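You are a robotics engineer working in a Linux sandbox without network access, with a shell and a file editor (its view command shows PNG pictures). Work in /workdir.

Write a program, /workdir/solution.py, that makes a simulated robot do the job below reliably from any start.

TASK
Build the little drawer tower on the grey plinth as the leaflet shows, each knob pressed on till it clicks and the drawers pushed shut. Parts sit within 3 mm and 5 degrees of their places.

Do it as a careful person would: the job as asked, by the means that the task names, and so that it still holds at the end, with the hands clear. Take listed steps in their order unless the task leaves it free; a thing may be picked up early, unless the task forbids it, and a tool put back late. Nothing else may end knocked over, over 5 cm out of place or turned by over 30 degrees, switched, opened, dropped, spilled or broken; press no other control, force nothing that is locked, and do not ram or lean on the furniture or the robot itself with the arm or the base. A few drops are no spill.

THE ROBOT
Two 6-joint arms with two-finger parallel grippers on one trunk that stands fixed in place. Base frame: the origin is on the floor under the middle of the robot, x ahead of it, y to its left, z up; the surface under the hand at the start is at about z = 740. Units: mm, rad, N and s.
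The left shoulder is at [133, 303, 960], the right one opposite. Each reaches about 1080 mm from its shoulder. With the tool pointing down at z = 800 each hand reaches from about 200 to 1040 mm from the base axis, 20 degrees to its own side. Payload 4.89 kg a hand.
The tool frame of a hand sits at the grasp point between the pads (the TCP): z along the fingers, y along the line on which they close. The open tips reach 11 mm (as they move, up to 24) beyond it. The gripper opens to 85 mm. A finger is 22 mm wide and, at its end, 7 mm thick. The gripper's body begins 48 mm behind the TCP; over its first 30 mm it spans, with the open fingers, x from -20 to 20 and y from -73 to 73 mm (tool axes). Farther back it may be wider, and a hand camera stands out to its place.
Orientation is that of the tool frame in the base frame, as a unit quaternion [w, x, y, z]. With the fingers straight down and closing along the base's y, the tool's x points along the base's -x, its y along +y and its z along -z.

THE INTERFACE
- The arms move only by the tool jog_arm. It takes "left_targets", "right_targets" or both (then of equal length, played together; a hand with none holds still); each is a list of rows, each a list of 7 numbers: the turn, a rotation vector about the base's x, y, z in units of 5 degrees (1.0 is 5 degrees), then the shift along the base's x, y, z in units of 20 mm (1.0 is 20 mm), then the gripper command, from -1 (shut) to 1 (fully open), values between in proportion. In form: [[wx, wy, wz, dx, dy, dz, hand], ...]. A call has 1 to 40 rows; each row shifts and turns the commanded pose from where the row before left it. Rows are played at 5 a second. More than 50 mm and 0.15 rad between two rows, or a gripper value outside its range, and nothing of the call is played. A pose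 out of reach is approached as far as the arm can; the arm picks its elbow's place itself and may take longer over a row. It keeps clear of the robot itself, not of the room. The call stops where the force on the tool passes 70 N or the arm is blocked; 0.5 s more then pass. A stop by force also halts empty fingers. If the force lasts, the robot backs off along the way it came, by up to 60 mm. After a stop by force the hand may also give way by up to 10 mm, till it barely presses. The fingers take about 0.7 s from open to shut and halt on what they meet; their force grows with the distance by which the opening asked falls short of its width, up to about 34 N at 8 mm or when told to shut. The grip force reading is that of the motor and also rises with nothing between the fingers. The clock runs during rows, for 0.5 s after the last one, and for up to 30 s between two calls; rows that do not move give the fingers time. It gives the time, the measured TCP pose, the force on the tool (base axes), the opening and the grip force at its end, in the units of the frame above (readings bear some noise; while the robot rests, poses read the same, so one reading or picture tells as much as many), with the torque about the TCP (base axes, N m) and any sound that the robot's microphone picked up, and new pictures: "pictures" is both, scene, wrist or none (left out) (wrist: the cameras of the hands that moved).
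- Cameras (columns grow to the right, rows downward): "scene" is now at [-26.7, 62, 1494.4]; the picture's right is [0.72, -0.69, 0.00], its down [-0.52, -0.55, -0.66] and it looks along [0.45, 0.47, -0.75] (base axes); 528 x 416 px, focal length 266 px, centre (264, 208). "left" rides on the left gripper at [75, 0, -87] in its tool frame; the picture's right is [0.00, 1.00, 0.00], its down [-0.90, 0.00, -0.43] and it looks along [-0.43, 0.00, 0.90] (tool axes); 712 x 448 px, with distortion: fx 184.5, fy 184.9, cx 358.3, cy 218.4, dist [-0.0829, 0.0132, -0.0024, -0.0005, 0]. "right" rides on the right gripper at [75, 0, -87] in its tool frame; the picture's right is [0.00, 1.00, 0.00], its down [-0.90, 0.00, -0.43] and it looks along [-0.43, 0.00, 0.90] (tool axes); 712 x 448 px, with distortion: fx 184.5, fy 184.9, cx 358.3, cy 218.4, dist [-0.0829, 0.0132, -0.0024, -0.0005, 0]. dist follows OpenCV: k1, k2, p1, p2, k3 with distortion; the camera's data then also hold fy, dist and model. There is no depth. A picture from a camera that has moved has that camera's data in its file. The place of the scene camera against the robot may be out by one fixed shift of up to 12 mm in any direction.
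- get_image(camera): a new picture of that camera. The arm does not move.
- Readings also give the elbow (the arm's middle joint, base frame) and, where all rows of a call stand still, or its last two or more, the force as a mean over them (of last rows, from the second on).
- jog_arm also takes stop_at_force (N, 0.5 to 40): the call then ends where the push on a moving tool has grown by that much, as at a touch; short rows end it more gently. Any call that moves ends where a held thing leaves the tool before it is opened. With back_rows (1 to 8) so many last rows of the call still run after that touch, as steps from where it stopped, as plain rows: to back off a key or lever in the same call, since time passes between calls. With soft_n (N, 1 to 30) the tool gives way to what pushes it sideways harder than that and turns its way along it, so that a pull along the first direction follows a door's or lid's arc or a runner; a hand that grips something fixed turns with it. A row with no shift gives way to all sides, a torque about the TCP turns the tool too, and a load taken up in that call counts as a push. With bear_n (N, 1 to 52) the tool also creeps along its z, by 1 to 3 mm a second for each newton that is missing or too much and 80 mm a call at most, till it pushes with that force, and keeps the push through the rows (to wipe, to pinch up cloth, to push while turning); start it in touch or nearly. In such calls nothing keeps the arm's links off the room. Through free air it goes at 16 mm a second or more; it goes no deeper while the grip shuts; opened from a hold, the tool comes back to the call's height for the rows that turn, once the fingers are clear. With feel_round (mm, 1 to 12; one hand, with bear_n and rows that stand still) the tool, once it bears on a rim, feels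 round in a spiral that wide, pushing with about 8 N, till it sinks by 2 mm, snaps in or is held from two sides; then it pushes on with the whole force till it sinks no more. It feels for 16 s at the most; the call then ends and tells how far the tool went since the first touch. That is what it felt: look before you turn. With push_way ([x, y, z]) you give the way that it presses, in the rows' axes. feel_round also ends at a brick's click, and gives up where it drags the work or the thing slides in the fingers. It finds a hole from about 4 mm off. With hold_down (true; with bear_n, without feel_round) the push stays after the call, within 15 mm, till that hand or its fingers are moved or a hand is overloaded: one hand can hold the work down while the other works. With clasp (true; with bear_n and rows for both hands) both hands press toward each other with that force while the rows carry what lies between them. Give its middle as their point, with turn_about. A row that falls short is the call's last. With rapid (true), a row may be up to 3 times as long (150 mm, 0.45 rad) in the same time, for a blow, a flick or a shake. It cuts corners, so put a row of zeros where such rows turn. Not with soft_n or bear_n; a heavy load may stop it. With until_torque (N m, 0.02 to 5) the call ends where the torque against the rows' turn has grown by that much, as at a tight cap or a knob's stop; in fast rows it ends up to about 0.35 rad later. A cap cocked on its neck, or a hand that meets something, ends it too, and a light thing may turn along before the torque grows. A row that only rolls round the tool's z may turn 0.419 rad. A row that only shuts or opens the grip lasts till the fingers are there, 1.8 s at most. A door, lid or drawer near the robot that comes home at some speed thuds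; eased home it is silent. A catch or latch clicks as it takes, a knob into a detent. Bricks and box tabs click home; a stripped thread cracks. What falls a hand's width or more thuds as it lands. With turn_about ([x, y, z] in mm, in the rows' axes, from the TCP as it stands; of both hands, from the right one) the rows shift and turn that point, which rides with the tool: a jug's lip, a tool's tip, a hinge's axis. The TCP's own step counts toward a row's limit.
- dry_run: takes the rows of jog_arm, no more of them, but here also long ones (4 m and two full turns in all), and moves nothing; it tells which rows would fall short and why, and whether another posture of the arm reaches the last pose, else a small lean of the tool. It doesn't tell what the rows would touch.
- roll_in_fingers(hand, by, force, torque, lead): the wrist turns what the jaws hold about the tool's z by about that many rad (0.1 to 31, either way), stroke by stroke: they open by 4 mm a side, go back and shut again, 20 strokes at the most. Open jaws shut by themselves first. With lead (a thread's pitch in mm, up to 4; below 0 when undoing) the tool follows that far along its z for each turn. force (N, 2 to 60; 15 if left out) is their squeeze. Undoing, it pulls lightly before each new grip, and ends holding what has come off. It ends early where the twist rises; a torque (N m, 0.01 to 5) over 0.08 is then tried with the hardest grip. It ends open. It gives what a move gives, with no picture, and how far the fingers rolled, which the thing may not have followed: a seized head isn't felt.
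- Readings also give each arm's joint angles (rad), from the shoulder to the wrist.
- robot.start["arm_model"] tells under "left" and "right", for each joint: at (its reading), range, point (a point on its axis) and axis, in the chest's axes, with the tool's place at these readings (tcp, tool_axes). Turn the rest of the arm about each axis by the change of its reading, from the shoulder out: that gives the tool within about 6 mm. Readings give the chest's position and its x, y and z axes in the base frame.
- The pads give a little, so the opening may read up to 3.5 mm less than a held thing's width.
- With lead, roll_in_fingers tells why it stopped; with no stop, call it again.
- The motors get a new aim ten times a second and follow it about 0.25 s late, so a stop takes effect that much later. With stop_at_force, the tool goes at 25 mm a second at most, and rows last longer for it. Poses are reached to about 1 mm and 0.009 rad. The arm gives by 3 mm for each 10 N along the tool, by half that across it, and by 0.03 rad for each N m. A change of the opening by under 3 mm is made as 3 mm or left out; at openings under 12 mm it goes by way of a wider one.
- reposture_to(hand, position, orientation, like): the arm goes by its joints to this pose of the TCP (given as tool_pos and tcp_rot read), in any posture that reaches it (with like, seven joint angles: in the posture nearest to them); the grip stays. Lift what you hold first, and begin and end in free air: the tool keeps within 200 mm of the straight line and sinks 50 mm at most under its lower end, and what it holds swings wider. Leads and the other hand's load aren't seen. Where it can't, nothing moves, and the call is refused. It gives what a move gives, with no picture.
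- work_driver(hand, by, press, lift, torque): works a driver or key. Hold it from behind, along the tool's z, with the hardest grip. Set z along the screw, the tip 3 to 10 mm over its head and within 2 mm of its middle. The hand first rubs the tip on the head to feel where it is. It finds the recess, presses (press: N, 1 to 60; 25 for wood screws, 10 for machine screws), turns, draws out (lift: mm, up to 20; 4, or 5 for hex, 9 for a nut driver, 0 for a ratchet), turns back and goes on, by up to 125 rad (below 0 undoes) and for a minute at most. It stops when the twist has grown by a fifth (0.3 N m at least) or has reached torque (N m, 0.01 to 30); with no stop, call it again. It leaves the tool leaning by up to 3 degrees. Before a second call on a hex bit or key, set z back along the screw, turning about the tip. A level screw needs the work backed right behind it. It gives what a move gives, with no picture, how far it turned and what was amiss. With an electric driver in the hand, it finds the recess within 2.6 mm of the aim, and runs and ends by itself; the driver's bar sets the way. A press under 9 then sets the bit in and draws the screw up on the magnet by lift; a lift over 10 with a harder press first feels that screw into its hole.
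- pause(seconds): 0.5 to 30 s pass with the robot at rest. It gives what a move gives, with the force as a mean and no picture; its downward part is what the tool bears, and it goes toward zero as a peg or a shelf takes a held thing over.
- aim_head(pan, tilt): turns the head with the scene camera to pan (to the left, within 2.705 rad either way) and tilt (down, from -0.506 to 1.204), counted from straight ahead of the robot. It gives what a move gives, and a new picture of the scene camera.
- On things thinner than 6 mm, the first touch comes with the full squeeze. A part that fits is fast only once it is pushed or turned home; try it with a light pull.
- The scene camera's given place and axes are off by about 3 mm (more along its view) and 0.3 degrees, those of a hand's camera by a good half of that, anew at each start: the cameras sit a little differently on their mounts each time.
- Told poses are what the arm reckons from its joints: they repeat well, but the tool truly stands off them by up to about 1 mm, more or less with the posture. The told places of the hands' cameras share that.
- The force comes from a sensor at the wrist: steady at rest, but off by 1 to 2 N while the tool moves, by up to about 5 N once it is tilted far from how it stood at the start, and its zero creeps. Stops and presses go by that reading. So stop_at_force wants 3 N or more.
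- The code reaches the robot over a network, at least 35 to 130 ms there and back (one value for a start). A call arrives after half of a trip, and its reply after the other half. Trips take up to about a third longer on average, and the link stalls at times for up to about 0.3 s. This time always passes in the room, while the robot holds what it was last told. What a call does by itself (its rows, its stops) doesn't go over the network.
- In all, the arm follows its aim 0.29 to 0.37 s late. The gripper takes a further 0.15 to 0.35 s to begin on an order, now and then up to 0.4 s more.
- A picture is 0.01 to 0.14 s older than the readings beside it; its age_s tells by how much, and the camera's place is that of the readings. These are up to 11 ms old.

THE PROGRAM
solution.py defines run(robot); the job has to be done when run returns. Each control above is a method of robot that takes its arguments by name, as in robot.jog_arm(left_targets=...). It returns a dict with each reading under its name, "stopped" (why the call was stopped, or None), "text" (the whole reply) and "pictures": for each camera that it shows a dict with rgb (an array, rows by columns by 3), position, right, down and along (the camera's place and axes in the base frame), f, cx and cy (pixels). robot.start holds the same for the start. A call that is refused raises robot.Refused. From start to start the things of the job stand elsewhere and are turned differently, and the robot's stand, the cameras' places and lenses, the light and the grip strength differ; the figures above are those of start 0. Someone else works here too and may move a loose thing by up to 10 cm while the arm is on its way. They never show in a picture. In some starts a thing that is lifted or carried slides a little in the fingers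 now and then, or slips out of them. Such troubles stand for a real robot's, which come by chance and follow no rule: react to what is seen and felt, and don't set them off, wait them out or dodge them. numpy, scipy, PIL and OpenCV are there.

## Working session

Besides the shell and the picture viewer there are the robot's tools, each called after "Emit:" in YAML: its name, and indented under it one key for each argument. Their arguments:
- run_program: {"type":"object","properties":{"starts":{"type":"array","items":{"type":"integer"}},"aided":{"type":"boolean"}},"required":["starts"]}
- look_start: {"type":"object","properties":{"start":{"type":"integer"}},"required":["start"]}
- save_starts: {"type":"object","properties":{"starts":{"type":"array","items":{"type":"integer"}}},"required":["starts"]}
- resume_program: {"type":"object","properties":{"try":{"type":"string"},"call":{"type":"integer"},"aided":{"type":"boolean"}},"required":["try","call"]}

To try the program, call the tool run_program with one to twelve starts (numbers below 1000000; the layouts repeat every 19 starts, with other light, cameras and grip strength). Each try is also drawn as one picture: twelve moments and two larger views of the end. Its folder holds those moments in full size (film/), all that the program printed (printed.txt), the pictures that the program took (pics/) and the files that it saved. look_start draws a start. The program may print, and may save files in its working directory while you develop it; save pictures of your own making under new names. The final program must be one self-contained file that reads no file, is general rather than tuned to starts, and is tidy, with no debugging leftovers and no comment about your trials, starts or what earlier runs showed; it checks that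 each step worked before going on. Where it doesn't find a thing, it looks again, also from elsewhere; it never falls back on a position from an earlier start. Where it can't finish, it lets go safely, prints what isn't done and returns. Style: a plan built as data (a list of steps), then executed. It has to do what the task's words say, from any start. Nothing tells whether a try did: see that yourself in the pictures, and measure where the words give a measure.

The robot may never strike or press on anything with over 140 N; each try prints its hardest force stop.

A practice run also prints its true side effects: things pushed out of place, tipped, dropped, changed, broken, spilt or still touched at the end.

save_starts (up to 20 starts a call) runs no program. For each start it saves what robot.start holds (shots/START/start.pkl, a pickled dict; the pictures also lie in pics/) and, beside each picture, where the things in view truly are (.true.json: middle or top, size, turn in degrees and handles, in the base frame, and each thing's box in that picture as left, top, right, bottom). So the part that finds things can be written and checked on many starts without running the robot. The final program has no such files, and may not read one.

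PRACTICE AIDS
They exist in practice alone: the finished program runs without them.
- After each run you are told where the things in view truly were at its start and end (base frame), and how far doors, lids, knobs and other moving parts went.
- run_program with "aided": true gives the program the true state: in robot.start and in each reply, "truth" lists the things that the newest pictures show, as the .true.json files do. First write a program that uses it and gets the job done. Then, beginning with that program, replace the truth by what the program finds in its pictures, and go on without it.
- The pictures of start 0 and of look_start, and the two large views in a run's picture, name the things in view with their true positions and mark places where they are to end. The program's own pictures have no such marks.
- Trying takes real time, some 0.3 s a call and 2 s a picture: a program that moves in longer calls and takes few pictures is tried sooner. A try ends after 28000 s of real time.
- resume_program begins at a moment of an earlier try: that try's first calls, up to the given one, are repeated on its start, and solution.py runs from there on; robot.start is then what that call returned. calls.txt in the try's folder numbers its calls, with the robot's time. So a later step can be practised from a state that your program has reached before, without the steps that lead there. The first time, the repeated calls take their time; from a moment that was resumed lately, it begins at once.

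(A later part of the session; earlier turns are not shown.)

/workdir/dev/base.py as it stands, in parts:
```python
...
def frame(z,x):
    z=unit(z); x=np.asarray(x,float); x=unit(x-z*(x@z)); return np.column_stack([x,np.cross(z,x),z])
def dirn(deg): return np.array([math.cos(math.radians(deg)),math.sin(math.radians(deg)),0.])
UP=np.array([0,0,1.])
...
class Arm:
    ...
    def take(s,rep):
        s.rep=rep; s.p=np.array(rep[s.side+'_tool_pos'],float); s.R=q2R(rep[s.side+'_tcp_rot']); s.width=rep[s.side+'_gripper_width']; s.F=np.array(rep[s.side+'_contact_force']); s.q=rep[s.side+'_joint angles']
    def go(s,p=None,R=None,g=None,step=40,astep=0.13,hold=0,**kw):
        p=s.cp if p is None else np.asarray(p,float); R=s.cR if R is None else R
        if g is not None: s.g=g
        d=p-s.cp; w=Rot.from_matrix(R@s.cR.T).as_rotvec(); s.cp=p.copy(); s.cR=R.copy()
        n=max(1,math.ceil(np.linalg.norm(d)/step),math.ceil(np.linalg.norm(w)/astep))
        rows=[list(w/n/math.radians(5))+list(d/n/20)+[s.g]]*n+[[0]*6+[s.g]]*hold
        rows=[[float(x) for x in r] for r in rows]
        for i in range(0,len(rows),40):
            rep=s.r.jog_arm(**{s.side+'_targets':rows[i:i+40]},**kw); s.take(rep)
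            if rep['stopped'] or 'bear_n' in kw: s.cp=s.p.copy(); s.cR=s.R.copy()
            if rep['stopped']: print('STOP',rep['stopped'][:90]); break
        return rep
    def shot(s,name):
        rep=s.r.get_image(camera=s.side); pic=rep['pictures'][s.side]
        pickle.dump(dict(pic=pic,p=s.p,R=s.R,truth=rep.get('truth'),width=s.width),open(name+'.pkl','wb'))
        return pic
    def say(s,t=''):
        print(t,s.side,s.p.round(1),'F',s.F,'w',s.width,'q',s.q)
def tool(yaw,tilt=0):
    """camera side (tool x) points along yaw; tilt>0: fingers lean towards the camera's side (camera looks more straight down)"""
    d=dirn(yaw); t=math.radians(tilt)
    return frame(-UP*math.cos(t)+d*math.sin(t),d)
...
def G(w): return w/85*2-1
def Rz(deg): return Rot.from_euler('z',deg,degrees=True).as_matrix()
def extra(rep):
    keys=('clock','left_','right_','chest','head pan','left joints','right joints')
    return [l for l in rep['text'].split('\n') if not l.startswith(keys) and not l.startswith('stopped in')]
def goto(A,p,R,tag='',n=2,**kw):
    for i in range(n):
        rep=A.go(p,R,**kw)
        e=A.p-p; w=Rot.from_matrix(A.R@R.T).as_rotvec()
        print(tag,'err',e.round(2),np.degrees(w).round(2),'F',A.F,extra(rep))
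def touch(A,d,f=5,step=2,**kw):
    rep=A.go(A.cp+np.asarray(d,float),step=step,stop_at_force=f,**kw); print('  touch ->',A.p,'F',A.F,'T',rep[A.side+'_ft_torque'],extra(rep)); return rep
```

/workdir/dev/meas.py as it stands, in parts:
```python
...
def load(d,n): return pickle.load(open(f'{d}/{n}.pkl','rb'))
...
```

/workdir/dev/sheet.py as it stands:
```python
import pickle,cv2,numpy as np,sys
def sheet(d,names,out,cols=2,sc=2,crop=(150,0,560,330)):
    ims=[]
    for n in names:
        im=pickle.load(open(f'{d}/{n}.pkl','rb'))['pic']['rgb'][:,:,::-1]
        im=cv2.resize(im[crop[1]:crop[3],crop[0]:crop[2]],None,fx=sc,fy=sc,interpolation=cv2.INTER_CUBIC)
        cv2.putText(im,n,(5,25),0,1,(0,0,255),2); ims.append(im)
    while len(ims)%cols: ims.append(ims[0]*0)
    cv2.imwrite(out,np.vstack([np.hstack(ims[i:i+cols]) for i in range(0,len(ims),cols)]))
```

```bash
cd /workdir; cat > dev/kin.py <<'E'
import numpy as np, math
UPPER, FORE, SIDE, WRIST, HAND = 425., 392., 134., 100., 242.
BASE = np.array([60., 420., 960.])
MIR = np.array([1., -1., 1.])
def ik(side, p, R):
    p=np.asarray(p,float); z=R[...,:,2]; x=R[...,:,0]
    if side=='right': p,z,x=p*MIR,z*MIR,x*MIR
    d=p-HAND*z-BASE
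    r=np.hypot(d[...,0],d[...,1])
    with np.errstate(invalid='ignore'):
        a=np.arctan2(d[...,1],d[...,0])+np.arcsin(SIDE/r)
        u=np.stack([np.cos(a),np.sin(a),0*a],-1); n=np.stack([-np.sin(a),np.cos(a),0*a],-1)
        q5=np.arccos(np.clip(-(z*n).sum(-1),-1,1))
        phi=np.arctan2(-(z*u).sum(-1),-z[...,2])
        h=(d*u).sum(-1)-WRIST*np.cos(phi); v=d[...,2]+WRIST*np.sin(phi)
        q3=np.arccos((h*h+v*v-UPPER**2-FORE**2)/(2*UPPER*FORE))
        q2=np.arctan2(h,v)-np.arctan2(FORE*np.sin(q3),UPPER+FORE*np.cos(q3))
    a5=u*np.cos(phi)[...,None]-np.array([0,0,1.])*np.sin(phi)[...,None]
    q6=np.arctan2((np.cross(z,a5)*x).sum(-1),-(a5*x).sum(-1))
    return np.stack([-a,q2,q3,q2+q3-phi,q5,q6],-1)
def fk(side,q):
    q=np.asarray(q,float); a=-q[...,0]; Z=np.array([0,0,1.])
    u=np.stack([np.cos(a),np.sin(a),0*a],-1); n=np.stack([-np.sin(a),np.cos(a),0*a],-1)
    def ray(t): return u*np.sin(t)[...,None]+Z*np.cos(t)[...,None]
    phi=q[...,1]+q[...,2]-q[...,3]
    sh=BASE-138*n; el=sh+UPPER*ray(q[...,1]); el2=el+131*n; w1=el2+FORE*ray(q[...,1]+q[...,2]); w2=w1-127*n
    a5=ray(phi+np.pi/2); w3=w2+WRIST*a5
    z=-n*np.cos(q[...,4])[...,None]-ray(phi)*np.sin(q[...,4])[...,None]
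    x=-a5*np.cos(q[...,5])[...,None]+np.cross(z,a5)*np.sin(q[...,5])[...,None]
    p=w3+HAND*z
    pts=np.stack([BASE+0*n,sh,el,el2,w1,w2,w3,p],-2)
    if side=='right': p,z,x,pts=p*MIR,z*MIR,x*MIR,pts*MIR
    return p,np.stack([x,np.cross(z,x),z],-1),pts
E
cat > dev/e1.py <<'E'
def run(robot):
    import re,time
    L=Arm(robot,'left'); Rr=Arm(robot,'right')
    print(L.q, ik('left',L.p,L.R).round(3), fk('left',ik('left',L.p,L.R))[0]); print(Rr.q, ik('right',Rr.p,Rr.R).round(3))
    rng=np.random.default_rng(0); out=[]
    def probe(A,qs,tag):
        P,Rs,_=fk(A.side,qs); rows=[]; p,R=A.p,A.R
        for a,b in zip(P,Rs):
            rows.append([float(x) for x in list(Rot.from_matrix(b@R.T).as_rotvec()/math.radians(5))+list((a-p)/20)+[1]]); p,R=a,b
        try: t=robot.dry_run(**{A.side+'_targets':rows})['text']
        except robot.Refused as e: t='refused '+str(e)
        out.append((tag,qs,t,ik('right',Rr.p,Rr.R)))
    def rnd(lo,hi,mt):
        while True:
            p=rng.uniform(lo,hi); az=rng.uniform(0,360); t=math.radians(rng.uniform(0,mt))
            z=-UP*math.cos(t)+dirn(az)*math.sin(t); R=frame(z,dirn(rng.uniform(0,360))+UP*rng.uniform(-1,1)); q=ik('left',p,R)
            if np.isfinite(q).all() and abs(q[5])<3 and q[2]>.1: return q
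    Rr.go([400,-600,1050])
    q0=ik('left',L.p,L.R)
    for i in range(350):
        q=rnd([200,100,780],[520,800,1050],75)
        probe(L,q0+(q-q0)*(np.arange(1,41)[:,None]/40)**.6,'self')
    for tilt in (0,50):
        t=math.radians(tilt); R=frame(-UP*math.cos(t)+dirn(50)*math.sin(t),dirn(180))
        L.go([450,550,1100]); Rr.go([600,100,1000],R); q0=ik('left',L.p,L.R)
        for i in range(100):
            q=rnd([400,-100,800],[800,300,1100],70)
            probe(L,q0+(q-q0)*(np.arange(1,41)[:,None]/40)**.6,'other')
    pickle.dump(out,open('probe.pkl','wb'))
E
cat dev/base.py dev/kin.py dev/e1.py > solution.py
```

```text
(no output)
```

Emit:
run_program:
  starts: [1]
  aided: true

```text
start 1: the program ran to its end; ended at 63 s after 555 calls; force stops 0; side effects: none; picture: runs/008_start1/film.png
truly, at the start (base frame, mm): grey plinth middle [533.0, 166.0, 748.0], turned 139.0 degrees; tower frame middle [434.0, 372.0, 770.0], turned -91.0 degrees; little pink drawer middle [440.0, -15.0, 803.0], turned -90.0 degrees; tower frame middle [436.0, 524.0, 770.0], turned -91.0 degrees; little teal drawer middle [525.0, -15.0, 803.0], turned -90.0 degrees; tower frame middle [586.0, 370.0, 770.0], turned -91.0 degrees; little purple drawer middle [355.0, -15.0, 803.0], turned -90.0 degrees; tower top middle [588.0, 522.0, 757.0], turned -91.0 degrees; drawer knob middle [370.0, -120.0, 752.0], turned 90.0 degrees; drawer knob middle [533.0, -102.0, 752.0], turned -23.0 degrees; drawer knob middle [494.0, -174.0, 750.0], turned -33.0 degrees; drawer tray middle [440.0, -55.0, 745.0], turned -90.0 degrees; frame tray middle [511.0, 447.0, 745.0], turned -91.0 degrees; leaflet middle [886.0, 99.0, 873.0], turned -101.0 degrees
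truly, at the end (base frame, mm): grey plinth middle [533.0, 166.0, 748.0], turned 139.0 degrees; tower frame middle [434.0, 372.0, 770.0], turned -91.0 degrees; little pink drawer middle [440.0, -15.0, 803.0], turned -90.0 degrees; tower frame middle [436.0, 524.0, 770.0], turned -91.0 degrees; little teal drawer middle [525.0, -15.0, 803.0], turned -90.0 degrees; tower frame middle [586.0, 370.0, 770.0], turned -91.0 degrees; little purple drawer middle [355.0, -15.0, 803.0], turned -90.0 degrees; tower top middle [588.0, 522.0, 757.0], turned -91.0 degrees; drawer knob middle [370.0, -120.0, 752.0], turned 90.0 degrees; drawer knob middle [533.0, -102.0, 752.0], turned -23.0 degrees; drawer knob middle [494.0, -174.0, 750.0], turned -33.0 degrees; leaflet middle [886.0, 99.0, 873.0], turned -101.0 degrees; drawer tray middle [440.0, -55.0, 745.0], turned -90.0 degrees; frame tray middle [511.0, 447.0, 745.0], turned -91.0 degrees; lilac pyjama shorts middle [639.0, 724.0, 774.0], its own corners (two of the hem, then the upper outer ends) [[629.0, 678.0, 741.0], [758.0, 687.0, 741.0], [757.0, 791.0, 745.0], [609.0, 817.0, 742.0]], the middle of its top edge [715.0, 744.0, 741.0], 18% lying open
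[-0.079, 0.18, 0.0, 1.63, 1.806, 1.571, -0.077] [-0.079  0.179  1.629  1.806  1.571 -0.077] [ 625.   330.1 1043.8]
[0.124, 0.154, 0.0, 1.819, 1.97, 1.571, 0.124] [0.123 0.153 1.819 1.97  1.571 0.125]
```

```bash
cd /workdir/dev; cat > an.py <<'E'
import pickle,re,collections,numpy as np
from kin import *
np.set_printoptions(suppress=True,linewidth=200)
out=pickle.load(open('../runs/008_start1/probe.pkl','rb'))
C=collections.defaultdict(list); ok=[]; ok2=[]
def seg(a,b,n): return a+(b-a)*np.linspace(0,1,n)[:,None]
def chain(side,q):
    p,R,P=fk(side,q); cam=p+R@[75,0,-87]
    return dict(upper=seg(P[1],P[2],20),fore=seg(P[3],P[4],20),wrist=np.vstack([seg(P[4],P[5],6),seg(P[5],P[6],6),seg(P[6],P[6]+R[:,2]*100,6)]),hand=seg(p-R[:,2]*140,p,8),cam=cam[None],base=seg(P[0],P[0]-[0,0,160],8))
def dist(a,b): return np.linalg.norm(a[:,None]-b[None],axis=-1).min()
for tag,qs,t,qr in out:
    m=re.search(r'\(row (\d+): ([^;]*);',t)
    if m:
        i=int(m.group(1))-1; C[tag,m.group(2)].append((qs[i],qs[max(i-1,0)],qr))
        (ok if tag=='self' else ok2).extend([(q,qr) for q in qs[:i]])
    else:
        C[tag,t[:40]].append((qs[-1],qs[-1],qr)); (ok if tag=='self' else ok2).extend([(q,qr) for q in qs])
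for k,v in C.items():
    print(k,len(v))
    if 'in reach' in k[1]: continue
    for q,q0,qr in v[:14]:
        a=chain('left',q); b=chain('right',qr)
        if 'other' in k[1]:
            D={(i,j):dist(a[i],b[j]) for i in a for j in b}; print('   ',[(k,round(D[k])) for k in sorted(D,key=D.get)[:3]])
        else: print('   ',q.round(2),fk('left',q)[0].round(),{i+'-'+j:round(dist(a[i],a[j])) for i in ('wrist','hand','cam') for j in ('upper','base','fore') if (i,j)!=('wrist','fore')}.values())
Q=np.array([q for q,_ in ok]); print(Q.min(0),Q.max(0))
E
python3 an.py
```

```text
('self', "the arm would meet the robot's body") 42
    [0.1  1.17 2.57 4.64 1.75 2.09] [469. 286. 733.] dict_values([165, 172, 254, 333, 153, 293, 422, 239])
    [-1.25 -0.94  2.27  1.19  1.21 -0.96] [ 302.  449. 1065.] dict_values([266, 316, 169, 265, 214, 179, 226, 216])
    [-1.41 -0.07  2.8   3.    1.11 -2.72] [344. 657. 842.] dict_values([131, 142, 251, 305, 219, 334, 373, 283])
    [0.51 0.1  2.21 1.74 2.59 1.13] [400. 313. 958.] dict_values([315, 369, 391, 356, 120, 329, 318, 158])
    [-1.   -1.54  2.79  2.05  0.99 -0.15] [ 372.  410. 1031.] dict_values([137, 148, 178, 255, 225, 115, 228, 246])
    [-1.19 -0.93  2.58  1.67  1.48 -1.18] [262. 504. 943.] dict_values([196, 228, 154, 217, 197, 150, 160, 190])
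    [-0.57 -0.51  2.79  2.21  1.5  -1.1 ] [287. 385. 827.] dict_values([135, 146, 181, 230, 196, 163, 164, 187])
    [-0.63 -1.06  2.79  2.47  1.53 -2.6 ] [350. 454. 997.] dict_values([137, 148, 212, 253, 194, 284, 300, 246])
    [-1.18 -0.95  2.56  2.13  0.87 -1.41] [ 414.  517. 1080.] dict_values([214, 235, 278, 338, 231, 246, 301, 254])
    [-1.61 -0.27  2.82  1.98  0.94  0.17] [332. 517. 825.] dict_values([125, 135, 161, 243, 227, 120, 244, 258])
    [ 0.34  0.74  2.52  3.18  2.69 -1.53] [400. 389. 772.] dict_values([228, 239, 347, 334, 114, 351, 338, 107])
    [-0.21 -1.02  2.77  2.18  1.8   0.39] [284. 387. 939.] dict_values([142, 153, 187, 211, 175, 119, 174, 201])
    [-0.12 -1.27  2.79  2.47  1.83 -0.31] [ 300.  378. 1053.] dict_values([137, 148, 213, 236, 173, 161, 164, 160])
    [-1.47 -0.68  2.43  1.29  1.29  0.24] [270. 505. 969.] dict_values([213, 267, 123, 227, 209, 149, 242, 237])
('self', 'every row is in reach') 308
('other', 'the arm would meet the other arm') 83
    [(('wrist', 'wrist'), 74), (('wrist', 'hand'), 84), (('hand', 'hand'), 94)]
    [(('cam', 'hand'), 35), (('hand', 'cam'), 50), (('cam', 'cam'), 51)]
    [(('cam', 'hand'), 20), (('hand', 'hand'), 60), (('wrist', 'wrist'), 65)]
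    [(('wrist', 'wrist'), 87), (('wrist', 'hand'), 107), (('hand', 'hand'), 163)]
    [(('cam', 'hand'), 73), (('wrist', 'hand'), 88), (('wrist', 'wrist'), 92)]
    [(('cam', 'cam'), 39), (('hand', 'cam'), 55), (('wrist', 'wrist'), 82)]
    [(('cam', 'hand'), 66), (('wrist', 'wrist'), 75), (('wrist', 'hand'), 94)]
    [(('cam', 'cam'), 69), (('wrist', 'wrist'), 77), (('cam', 'hand'), 84)]
    [(('hand', 'hand'), 59), (('wrist', 'hand'), 60), (('cam', 'hand'), 98)]
    [(('cam', 'hand'), 38), (('wrist', 'wrist'), 73), (('wrist', 'hand'), 74)]
    [(('wrist', 'wrist'), 100), (('wrist', 'hand'), 130), (('fore', 'wrist'), 167)]
    [(('cam', 'wrist'), 44), (('cam', 'hand'), 46), (('wrist', 'wrist'), 72)]
    [(('hand', 'wrist'), 67), (('hand', 'hand'), 67), (('wrist', 'wrist'), 68)]
    [(('cam', 'wrist'), 47), (('cam', 'hand'), 54), (('hand', 'cam'), 63)]
('other', 'every row is in reach') 117
[-2.38608259 -1.51566028  1.30876913  0.59234698  0.38920479 -2.98178504] [1.16420334 1.18978644 2.79773776 4.59995377 2.73007747 2.98180412]
```

```bash
cd /workdir/dev; cat >> an.py <<'E'
print('----')
def feats(q):
    a=chain('left',q)
    h=np.vstack([a['hand'],a['cam']])
    return [q[2],q[4],dist(h,a['upper']),dist(h,a['base']),dist(a['hand'],a['fore']),dist(a['cam'],a['fore']),dist(a['wrist'],a['upper'])]
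def bad(f): return f[0]>2.72 or f[1]>2.5 or f[1]<.55 or f[2]<160 or f[3]<200 or f[4]<135 or f[5]<125
for q,q0,qr in C['self',"the arm would meet the robot's body"]:
    f=feats(q0)
    if not bad(f): print(np.round(f,2),q0.round(2),fk('left',q0)[0].round(),fk('left',q)[0].round())
print(np.mean([bad(feats(q)) for q,_ in ok[::10]]))
m=[]
for q,q0,qr in C['other','the arm would meet the other arm']:
    a=chain('left',q); b=chain('right',qr); D={(i,j):dist(a[i],b[j]) for i in a for j in b}; k=min(D,key=D.get); m.append((round(D[k]),k))
print(sorted(m)[-15:])
E
python3 an.py | sed -n '/----/,$p'
```

```text
----
[  2.55   1.75 265.15 342.28 156.99 245.15 174.44] [0.1  1.15 2.55 4.58 1.75 2.04] [477. 286. 728.] [469. 286. 733.]
[  2.26   1.22 175.6  231.42 213.4  214.94 272.07] [-1.22 -0.92  2.26  1.21  1.22 -0.94] [ 303.  451. 1069.] [ 302.  449. 1065.]
[  2.54   0.89 250.51 303.38 230.06 251.63 221.66] [-1.15 -0.92  2.54  2.13  0.89 -1.38] [ 416.  515. 1083.] [ 414.  517. 1080.]
[  2.55   1.65 265.41 349.87 163.79 171.51 174.89] [ 0.15  1.13  2.55  4.59  1.65 -2.07] [475. 240. 736.] [466. 240. 741.]
[  2.42   1.87 370.41 329.86 169.66 152.91 259.33] [ 0.33  1.19  2.42  3.86  1.87 -0.38] [392. 240. 569.] [373. 244. 569.]
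[  2.69   1.47 163.5  215.95 198.14 272.42 169.58] [-0.87 -0.62  2.69  1.87  1.47  1.3 ] [276. 428. 861.] [272. 426. 856.]
[  2.27   1.14 214.71 254.49 217.63 224.3  296.85] [-0.97 -1.    2.27  1.4   1.14 -1.15] [ 336.  407. 1100.] [ 332.  403. 1090.]
[  2.51   0.84 337.44 403.63 232.19 303.77 232.49] [-0.92  0.92  2.51  3.82  0.84  1.33] [531. 550. 714.] [523. 550. 717.]
0.053401609363569864
[(91, ('wrist', 'wrist')), (92, ('wrist', 'hand')), (94, ('wrist', 'cam')), (94, ('wrist', 'wrist')), (96, ('wrist', 'hand')), (97, ('wrist', 'cam')), (98, ('wrist', 'wrist')), (99, ('wrist', 'wrist')), (100, ('wrist', 'wrist')), (102, ('cam', 'hand')), (104, ('wrist', 'wrist')), (107, ('wrist', 'hand')), (109, ('wrist', 'hand')), (113, ('wrist', 'hand')), (115, ('wrist', 'wrist'))]
```

```bash
cd /workdir; python3 - <<'E'
s=open('dev/base.py').read()
s=s.replace("""print('STOP',rep['stopped'][:90]); break
""","""print('STOP',rep['stopped'][:60]); break
        if np.linalg.norm(s.p-s.cp)>4: raise RuntimeError(f'short {s.p} {s.cp} {rep["text"]}')
""")
open('dev/base.py','w').write(s)
E
cat > dev/e1.py <<'E'
def run(robot):
    A=Arm(robot,'left'); L=Arm(robot,'right')
    To=np.array([560.3,186,740.]); TR=Rz(-90)
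    A.go([550,500,1040])
    L.go([560,-100,1040])
    for c,k in (((525,-15),1),((440,-15),0),((355,-15),2)):
        Rd=Rz(-90)@Rot.from_euler('x',-90,degrees=True).as_matrix()
        od=np.array([c[0],c[1],856.])-Rd@np.array([0,0,20.5])
        t=math.radians(45)
        Rl=frame([0,math.sin(t),-math.cos(t)],[0,-1,0]); loc=np.array([47,22,40.5])
        p=od+Rd@loc; R=Rd@Rl
        L.go(p-R[:,2]*50+UP*100,R,G(24)); L.go(p-R[:,2]*50); L.shot(f'd{k}a')
        L.go(p,step=15); L.go(g=-1,hold=3); L.say('shut'); L.shot(f'd{k}b')
        L.go(p+UP*160)
        def at(ins,dz=0): return To+TR@(np.array([0,-59-112+ins,10+46*k+3.7+dz])+loc)
        R=TR@Rl
        L.go(np.r_[at(-25)[:2],1000],R); L.go(at(-25,10)); goto(L,at(-6),R,'front',1); L.shot(f'd{k}c')
        touch(L,at(55)-L.cp,4,4); L.shot(f'd{k}d')
        L.go(g=G(24),hold=2); L.go(L.cp-R[:,2]*45)
        def tip(y): return To+TR@np.array([22,y,10+46*k+20])-R[:,2]*24
        R=TR@frame([0,math.sin(.9),-math.cos(.9)],[0,-1,0])
        L.go(tip(-150)+UP*40,R,-1); L.go(tip(-135)); L.shot(f'd{k}e')
        touch(L,tip(-58)-tip(-135),4,4); print('tip local',TR.T@(L.p+L.R[:,2]*24-To)); L.shot(f'd{k}f')
        L.go(L.cp-R[:,2]*80); L.go(np.r_[L.cp[:2],1000])
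    L.go([420,186,840],TR@frame([0,math.sin(.9),-math.cos(.9)],[0,-1,0]),1);  L.shot('tw0')
    L.go([420,186,840],TR@frame([0,math.sin(.9),-math.cos(.9)],[0,1,0])) if 0 else None
    L.go([420,150,880]); L.shot('tw1')
    L.go([420,0,1000],tool(180))
E
cat dev/base.py dev/e1.py > solution.py
```

```text
(no output)
```

Emit:
resume_program:
  try: "005_start1"
  call: 79
  aided: true

```text
start 1: the program ran to its end; ended at 210 s after 73 calls; force stops 0; side effects: none; picture: runs/009_start1/film.png
truly, at the start (base frame, mm): grey plinth middle [533.0, 166.0, 748.0], turned 139.0 degrees; tower frame middle [434.0, 372.0, 770.0], turned -91.0 degrees; little pink drawer middle [440.0, -15.0, 803.0], turned -90.0 degrees; tower frame middle [436.0, 524.0, 770.0], turned -91.0 degrees; little teal drawer middle [525.0, -15.0, 803.0], turned -90.0 degrees; tower frame middle [586.0, 370.0, 770.0], turned -91.0 degrees; little purple drawer middle [355.0, -15.0, 803.0], turned -90.0 degrees; tower top middle [588.0, 522.0, 757.0], turned -91.0 degrees; drawer knob middle [370.0, -120.0, 752.0], turned 90.0 degrees; drawer knob middle [533.0, -102.0, 752.0], turned -23.0 degrees; drawer knob middle [494.0, -174.0, 750.0], turned -33.0 degrees; drawer tray middle [440.0, -55.0, 745.0], turned -90.0 degrees; frame tray middle [511.0, 447.0, 745.0], turned -91.0 degrees; leaflet middle [886.0, 99.0, 873.0], turned -101.0 degrees
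truly, at the end (base frame, mm): grey plinth middle [570.0, 186.0, 748.0], turned 91.0 degrees; tower frame middle [570.0, 186.0, 776.0], turned -89.0 degrees; little pink drawer middle [450.0, 184.0, 765.0], turned -89.0 degrees; tower frame middle [570.0, 186.0, 868.0], turned -89.0 degrees; little teal drawer middle [567.0, 187.0, 819.0], turned -89.0 degrees; tower frame middle [570.0, 186.0, 822.0], turned -89.0 degrees; little purple drawer middle [436.0, -17.0, 764.0], turned -91.0 degrees; tower top middle [570.0, 186.0, 901.0], turned -89.0 degrees; drawer knob middle [370.0, -120.0, 752.0], turned 90.0 degrees; drawer knob middle [533.0, -102.0, 752.0], turned -23.0 degrees; drawer knob middle [494.0, -174.0, 750.0], turned -33.0 degrees; drawer tray middle [440.0, -55.0, 745.0], turned -90.0 degrees; frame tray middle [511.0, 447.0, 745.0], turned -91.0 degrees; lilac pyjama shorts middle [639.0, 724.0, 774.0], its own corners (two of the hem, then the upper outer ends) [[629.0, 678.0, 741.0], [758.0, 687.0, 741.0], [757.0, 791.0, 745.0], [609.0, 817.0, 742.0]], the middle of its top edge [715.0, 744.0, 741.0], 18% lying open
shut right [544.8 -62.3 834. ] F [1.9 1.1 0.9] w 2.8 q [0.319, 0.824, 0.0, 1.21, 1.274, 1.347, 0.227]
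front err [0.  0.  0.2] [-0.11  0.23 -0.04] F [-0.8 -0.9 -0.3] []
  touch -> [465.9 139.3 840.2] F [-1.  -0.6 -0.6] T [0.05, 0.02, 0.03] []
STOP stopped in row 20 (right hand): the force on the tool change
  touch -> [480.2 165.1 833.4] F [-1.2 -1.2  0.5] T [0.11, -0.07, 0.1] ['the right forearm leant on something, up to 15 N']
tip local [ 20.81360864 -61.26668333  78.52388761]
shut right [460.7 -63.6 832. ] F [1.5 0.6 1.3] w 2.8 q [0.358, 0.672, 0.0, 1.497, 1.414, 1.323, 0.251]
front err [ 0.  -0.9 -0.8] [-0.19  0.33  0.17] F [-1.7 -0.5 -0.2] []
STOP stopped in row 7 (right hand): the force on the tool changed
  touch -> [420.2 139.3 793.3] F [-0.8 -0.5 -0.5] T [0.04, -0.05, 0.01] ['the right forearm leant on something, up to 7 N']
STOP stopped in row 20 (right hand): the force on the tool change
  touch -> [481.6 163.2 784.5] F [-2.9 -0.5  1.4] T [0.07, -0.03, 0.05] []
tip local [ 23.05668424 -59.80164717  29.70857094]
shut right [375.3 -62.4 833.7] F [1.3 1.4 0.5] w 0.0 q [0.41, 0.534, 0.0, 1.74, 1.529, 1.283, 0.3]
front err [0.9 0.  0.9] [-0.04  0.33  0.11] F [-1.6  0.   0.5] []
  touch -> [466.9 138.8 886.7] F [-2.  -0.5  0.8] T [0.07, -0.14, 0.01] []
  touch -> [485.2 163.9 877.4] F [-2.6 -1.1  1.2] T [0.11, -0.12, 0.07] []
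tip local [ 21.97014278 -56.40055977 122.35626137]
```

```bash
cd /workdir/dev; cat ../runs/009_start1/calls.txt | sed -n '78,130p' | tr '\n' ';'; python3 -c "
from sheet import *
d='../runs/009_start1'
sheet(d,['d1a','d1b','d1c','d1d','d1e','d1f','d0a','d0b','d0c','d0d','d0e','d2a'],'../pics/a.png',4,1.1,(150,20,560,360))"
```

```text
78 102.5 s jog_arm;79 102.6 s get_image;80 105.4 s jog_arm;81 107.0 s jog_arm;82 109.3 s jog_arm;83 110.7 s jog_arm;84 110.8 s get_image;85 112.4 s jog_arm;86 114.5 s jog_arm;87 114.6 s get_image;88 116.2 s jog_arm;89 119.6 s jog_arm;90 121.1 s jog_arm;91 122.1 s jog_arm;92 122.2 s get_image;93 126.2 s jog_arm;94 126.3 s get_image;95 128.1 s jog_arm;96 129.2 s jog_arm;97 131.1 s jog_arm;98 132.2 s jog_arm;99 132.3 s get_image;100 137.2 s jog_arm;101 137.3 s get_image;102 138.5 s jog_arm;103 139.9 s jog_arm;104 143.2 s jog_arm;105 144.6 s jog_arm;106 144.7 s get_image;107 146.5 s jog_arm;108 148.6 s jog_arm;109 148.7 s get_image;110 150.3 s jog_arm;111 153.6 s jog_arm;112 155.4 s jog_arm;113 156.4 s jog_arm;114 156.5 s get_image;115 158.4 s jog_arm;116 158.5 s get_image;117 160.3 s jog_arm;118 161.4 s jog_arm;119 163.1 s jog_arm;120 164.3 s jog_arm;121 164.3 s get_image;122 169.3 s jog_arm;123 169.4 s get_image;124 170.6 s jog_arm;125 172.3 s jog_arm;126 175.9 s jog_arm;127 177.3 s jog_arm;128 177.3 s get_image;129 178.9 s jog_arm;130 180.9 s jog_arm;
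```

View /workdir/pics/a.png

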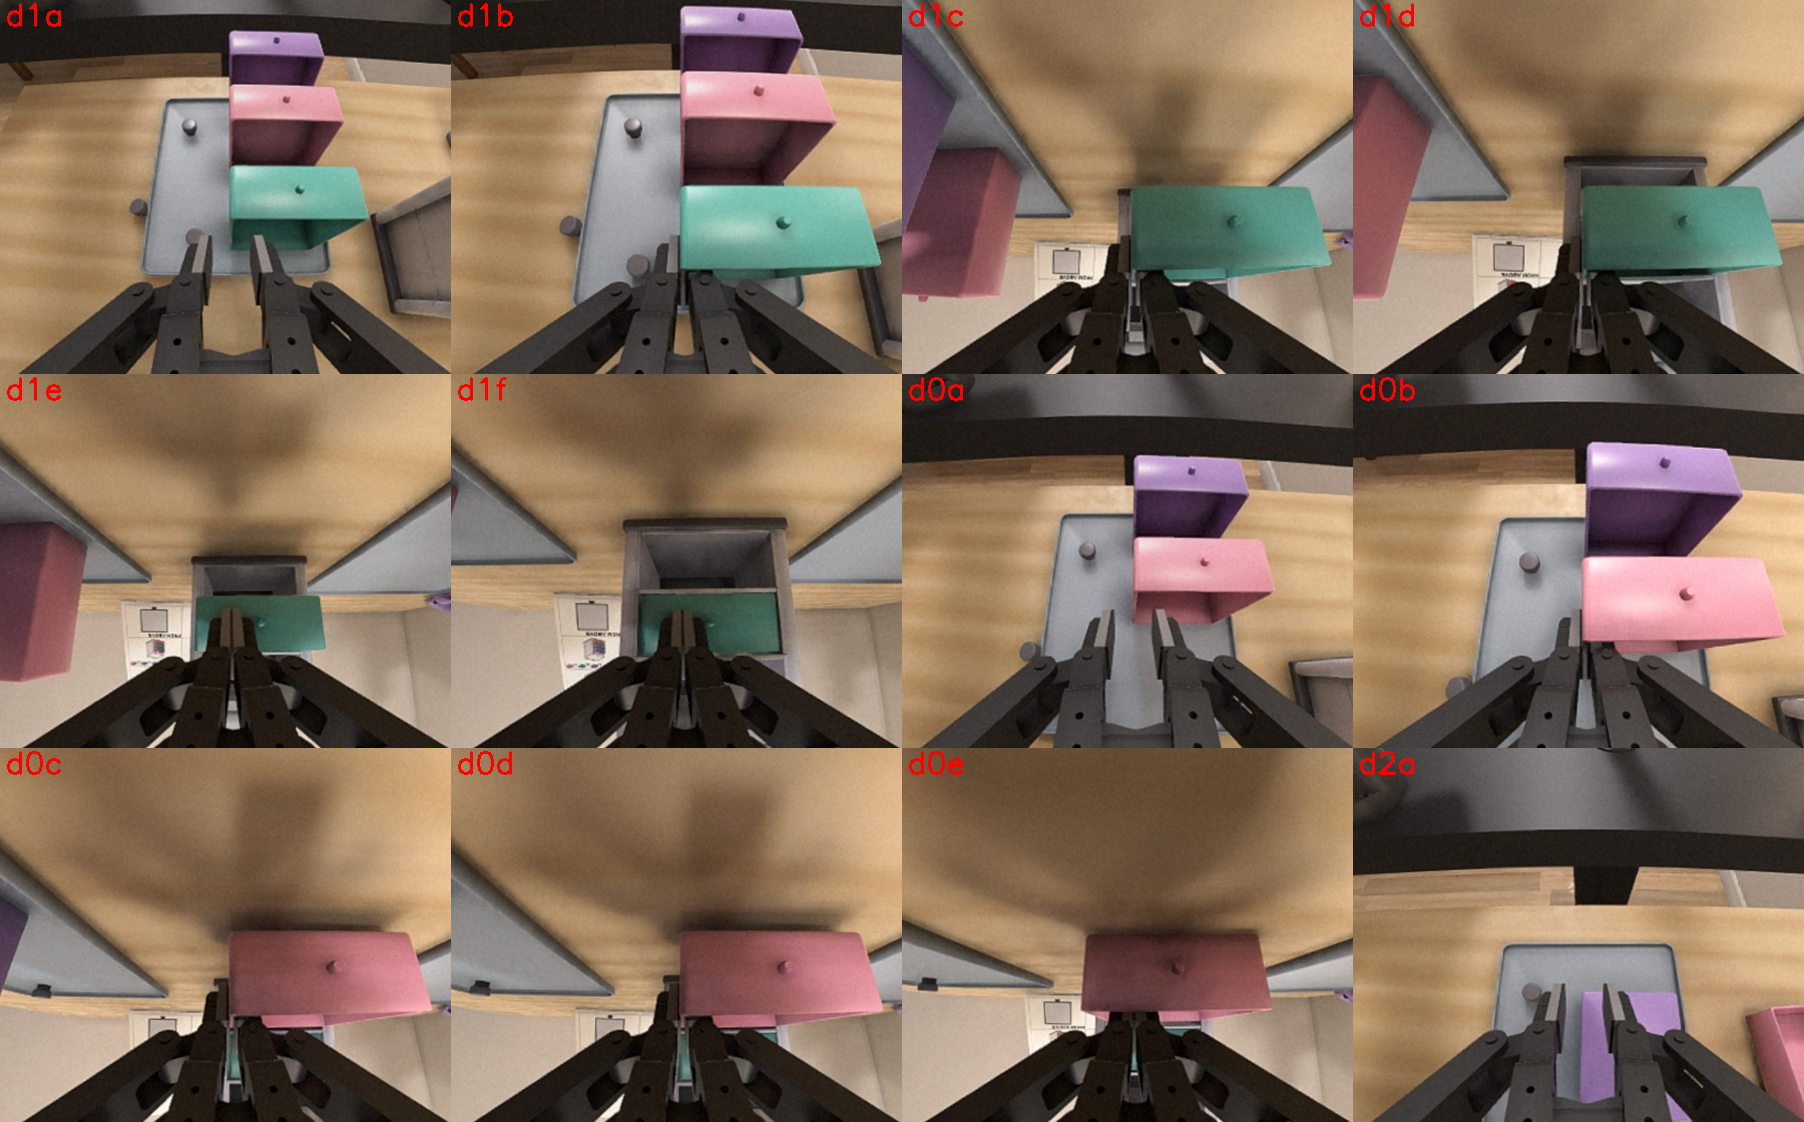

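View /workdir/runs/009_start1/film.png

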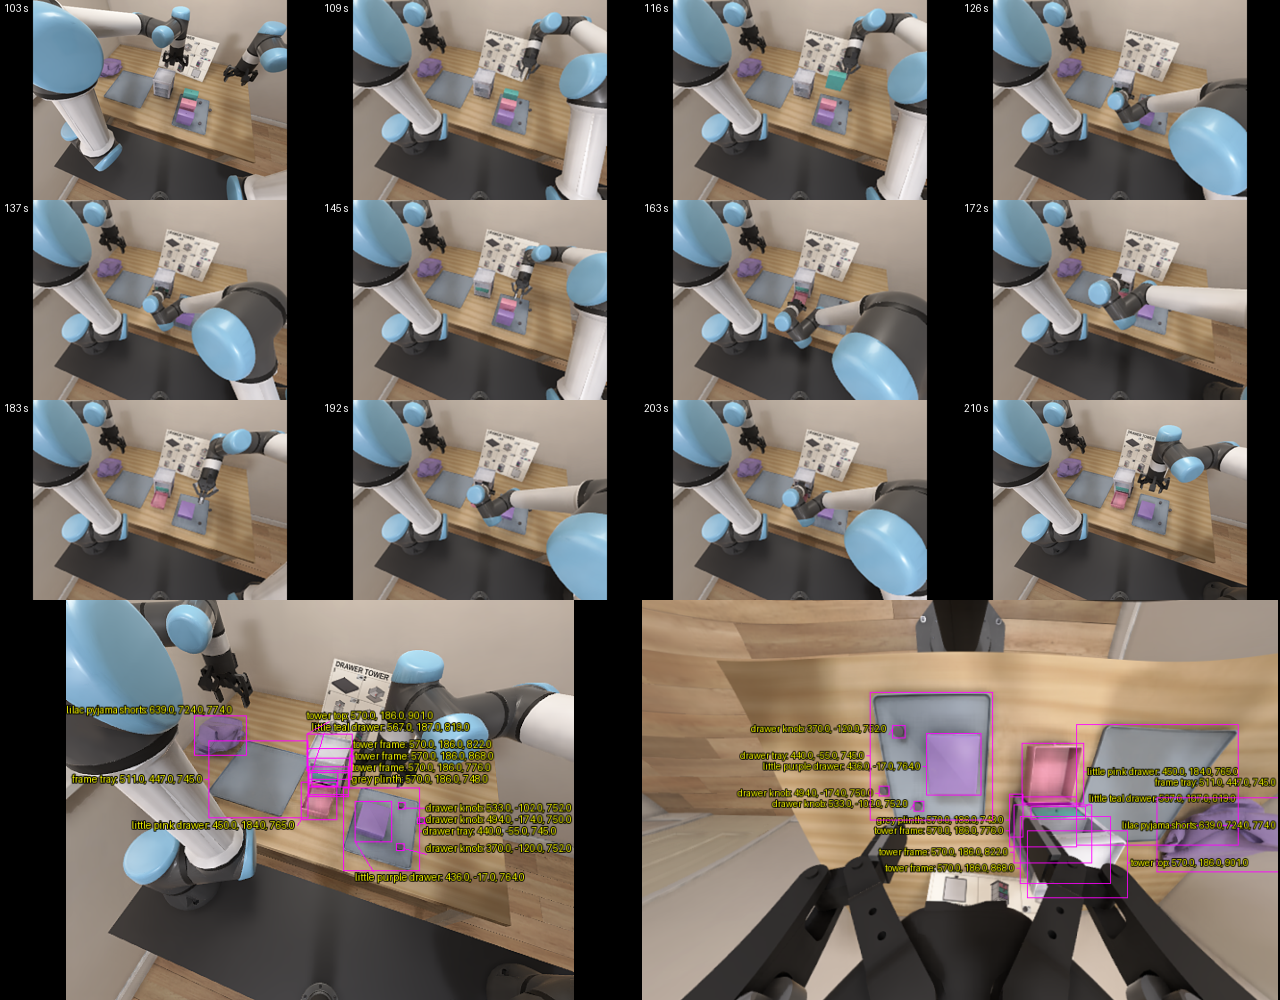

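```bash
cd /workdir; tail -1 runs/009_start1/calls.txt; cat > dev/e1.py <<'E'
def run(robot):
    A=Arm(robot,'left'); L=Arm(robot,'right')
    To=np.array([570,186,740.]); TR=Rz(-89)
    t=math.radians(28)
    R=TR@frame([0,math.cos(t),-math.sin(t)],[0,0,1]); ax=TR@[0,1,0]
    S=To+TR@[0,-55.5,79]
    print(ik('right',S-ax*30,R))
    K=np.array([370,-120,744.])
    Rk=tool(-90,-28)
    def tcp(base,axis,R): return base-axis*12+R[:,2]*(4.0-23)
    p=tcp(K,-UP,Rk); print(ik('right',p,Rk))
    L.go([420,-120,950]); L.go(p+UP*100,Rk,G(40)); L.go(p+UP*30); L.shot('ka'); goto(L,p,Rk,'k',1,step=10)
    rep=L.go(g=-1,hold=3); L.say('shut'); print(rep['right_grasp_force']); L.shot('kb')
    L.go(p+UP*200)
    A.go([600,186,990],tool(90,-20),-1); touch(A,[0,0,-80],5,5)
    rep=robot.jog_arm(left_targets=[[0,0,0,0,0,0,-1]]*5,bear_n=30,hold_down=True,push_way=[0,0,-1]); A.take(rep); A.say('hold'); print(extra(rep))
    q0=ik('right',L.p,L.R); p=tcp(S,ax,R); q1=ik('right',p-ax*70+UP*80,R); print(q0,q1)
    P,Rs,_=fk('right',q0+(q1-q0)*np.linspace(0,1,7)[1:,None])
    for a,b in zip(P,Rs): L.go(a,b)
    L.go(p-ax*40); L.shot('kc'); goto(L,p-ax*12,R,'pre',1); L.shot('kd')
    touch(L,ax*14,5,1); print('gap',TR.T@(L.p-p),L.rep['left_contact_force']); L.shot('ke')
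    for f in (8,14,20):
        touch(L,ax*10,f,1); print('gap',TR.T@(L.p-p),L.rep['left_contact_force']); 
    L.shot('kf')
    L.go(g=G(40),hold=2); L.go(L.cp-ax*50); L.shot('kg')
    A.go(A.p+UP*60)
E
cat dev/base.py dev/kin.py dev/e1.py > solution.py
```

```text
152 210.4 s jog_arm
```

Emit:
resume_program:
  try: "009_start1"
  call: 152
  aided: true

```text
start 1: the program crashed; ended at 259 s after 31 calls; force stops 0; side effects: none; picture: runs/010_start1/film.png
truly, at the start (base frame, mm): grey plinth middle [533.0, 166.0, 748.0], turned 139.0 degrees; tower frame middle [434.0, 372.0, 770.0], turned -91.0 degrees; little pink drawer middle [440.0, -15.0, 803.0], turned -90.0 degrees; tower frame middle [436.0, 524.0, 770.0], turned -91.0 degrees; little teal drawer middle [525.0, -15.0, 803.0], turned -90.0 degrees; tower frame middle [586.0, 370.0, 770.0], turned -91.0 degrees; little purple drawer middle [355.0, -15.0, 803.0], turned -90.0 degrees; tower top middle [588.0, 522.0, 757.0], turned -91.0 degrees; drawer knob middle [370.0, -120.0, 752.0], turned 90.0 degrees; drawer knob middle [533.0, -102.0, 752.0], turned -23.0 degrees; drawer knob middle [494.0, -174.0, 750.0], turned -33.0 degrees; drawer tray middle [440.0, -55.0, 745.0], turned -90.0 degrees; frame tray middle [511.0, 447.0, 745.0], turned -91.0 degrees; leaflet middle [886.0, 99.0, 873.0], turned -101.0 degrees
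truly, at the end (base frame, mm): grey plinth middle [572.0, 186.0, 748.0], turned 91.0 degrees; tower frame middle [573.0, 186.0, 776.0], turned -89.0 degrees; little pink drawer middle [452.0, 184.0, 765.0], turned -88.0 degrees; tower frame middle [573.0, 186.0, 868.0], turned -89.0 degrees; little teal drawer middle [570.0, 186.0, 819.0], turned -89.0 degrees; tower frame middle [573.0, 186.0, 822.0], turned -89.0 degrees; little purple drawer middle [436.0, -17.0, 764.0], turned -91.0 degrees; tower top middle [573.0, 186.0, 901.0], turned -89.0 degrees; drawer knob middle [507.0, 185.0, 819.0], turned 85.0 degrees; drawer knob middle [533.0, -102.0, 752.0], turned -23.0 degrees; drawer knob middle [494.0, -174.0, 750.0], turned -33.0 degrees; drawer tray middle [440.0, -55.0, 745.0], turned -90.0 degrees; frame tray middle [511.0, 447.0, 745.0], turned -91.0 degrees; leaflet middle [886.0, 99.0, 873.0], turned -101.0 degrees
 0.0, 1.88, 2.176, 1.218, -1.541]
[]
[ 0.13676372 -0.26175157  2.34218128  2.15406905  1.08873615 -1.41592372] [ 1.11886198  0.7517535   1.74686658  3.20353678  2.47746179 -2.39480073]
pre err [ 1.46 -0.32 -0.22] [-0.08  0.15  0.02] F [-1.3 -1.7  0.1] []
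STOP stopped in row 14 (right hand): the force on the tool change
  touch -> [483.5 184.4 827.8] F [-3.  -1.5  0.1] T [0.08, 0.07, 0.04] []
gap [ 0.09012316 -2.23874522 -0.11995969] [-2.5, -0.1, 28.7]
STOP stopped in row 8 (right hand): the force on the tool changed
  touch -> [485.2 184.2 827.6] F [-1.5 -1.7  0.1] T [0.14, 0.03, 0.17] ['heard: snap']
gap [ 0.31976179 -0.54249462 -0.31995969] [-1.5, 0.3, 29.1]
STOP stopped in row 8 (right hand): the force on the tool changed
  touch -> [485.6 184.6 827.6] F [-3.6 -2.  -0.3] T [0.12, 0.01, 0.12] []
gap [-0.07319633 -0.13557458 -0.31995969] [1.6, -1.1, 30.2]
STOP stopped in row 11 (right hand): the force on the tool change
  touch -> [486.3 184.7 827.2] F [-1.9 -1.6 -0.1] T [0.12, 0.01, 0.13] []
gap [-0.16096442  0.56606405 -0.71995969] [3.1, -0.9, 29.4]
Traceback (most recent call last):
  File "solution.py", line 117, in run
    A.go(A.p+UP*60)
    ~~~~^^^^^^^^^^^
  File "solution.py", line 30, in go
    if np.linalg.norm(s.p-s.cp)>4: raise RuntimeError(f'short {s.p} {s.cp} {rep["text"]}')
                                   ^^^^^^^^^^^^^^^^^^^^^^^^^^^^^^^^^^^^^^^^^^^^^^^^^^^^^^^
RuntimeError: short [599.3 185.6 972.3] [599.6 185.3 986.1] clock: 259.4
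left_tool_pos: [599.3, 185.6, 972.3]
left_tcp_rot: [0.124, 0.697, 0.695, -0.122]
left_contact_force: [-0.8, 0.2, 0.9]
left_ft_torque: [0.03, -0.1, 0.03]
left_gripper_width: 0.0
left_grasp_force: 22.8
left_joint angles: [0.033, 0.222, 0.0, 1.817, 2.053, 1.222, -1.539]
left_elbow: [152.8, 409.8, 1374.9]
right_tool_pos: [436.7, 184.0, 826.8]
right_tcp_rot: [-0.005, 0.858, 0.008, 0.514]
right_contact_force: [-0.1, -0.9, 0.2]
right_ft_torque: [0.09, -0.01, 0.07]
right_gripper_width: 40.5
right_grasp_force: 0.3
right_joint angles: [1.087, 0.927, 0.0, 1.7, 3.363, 2.454, -2.435]
right_elbow: [212.0, -116.0, 1214.9]
left joints allow a turn about the tool's z of: [1.396, -4.538]
chest position: [0.0, -0.1, 960.1]
chest axes: [[1.0, 0.0, 0.0], [0.0, 1.0, 0.0], [0.0, 0.0, 1.0]]
head pan, tilt: [0.325, 0.97]
```

```bash
cd /workdir/dev; head -9 ../runs/010_start1/printed.txt | cut -c1-400; python3 -c "
from sheet import *
d='../runs/010_start1'
sheet(d,['ka','kb','kc','kd','ke','kg'],'../pics/a.png',3,2.6,(240,120,480,320))"
```

```text
[ 1.0211909   0.97501736  1.63018994  3.39569869  2.41096044 -2.506331  ]
[ 0.13539326  0.33901338  2.57082264  2.98148329  1.08696391 -1.4177171 ]
k err [0.4  0.52 0.42] [-0.01 -0.16 -0.04] F [1.5 0.1 0.4] []
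shut right [ 370.3 -128.5  773.2] F [1.4 0.1 0.5] w 20.8 q [0.138, 0.339, 0.0, 2.571, 2.985, 1.087, -1.415]
29.4
STOP stopped in row 15 (left hand): the force on the tool changed
  touch -> [599.4 185.3 926.4] F [-0.7 -0.1  2.9] T [0.06, -0.13, 0.03] []
hold left [599.6 185.3 926.1] F [-6.3 -0.5 29.3] w 0.0 q [0.031, 0.279, 0.0, 1.88, 2.176, 1.218, -1.541]
[]
```

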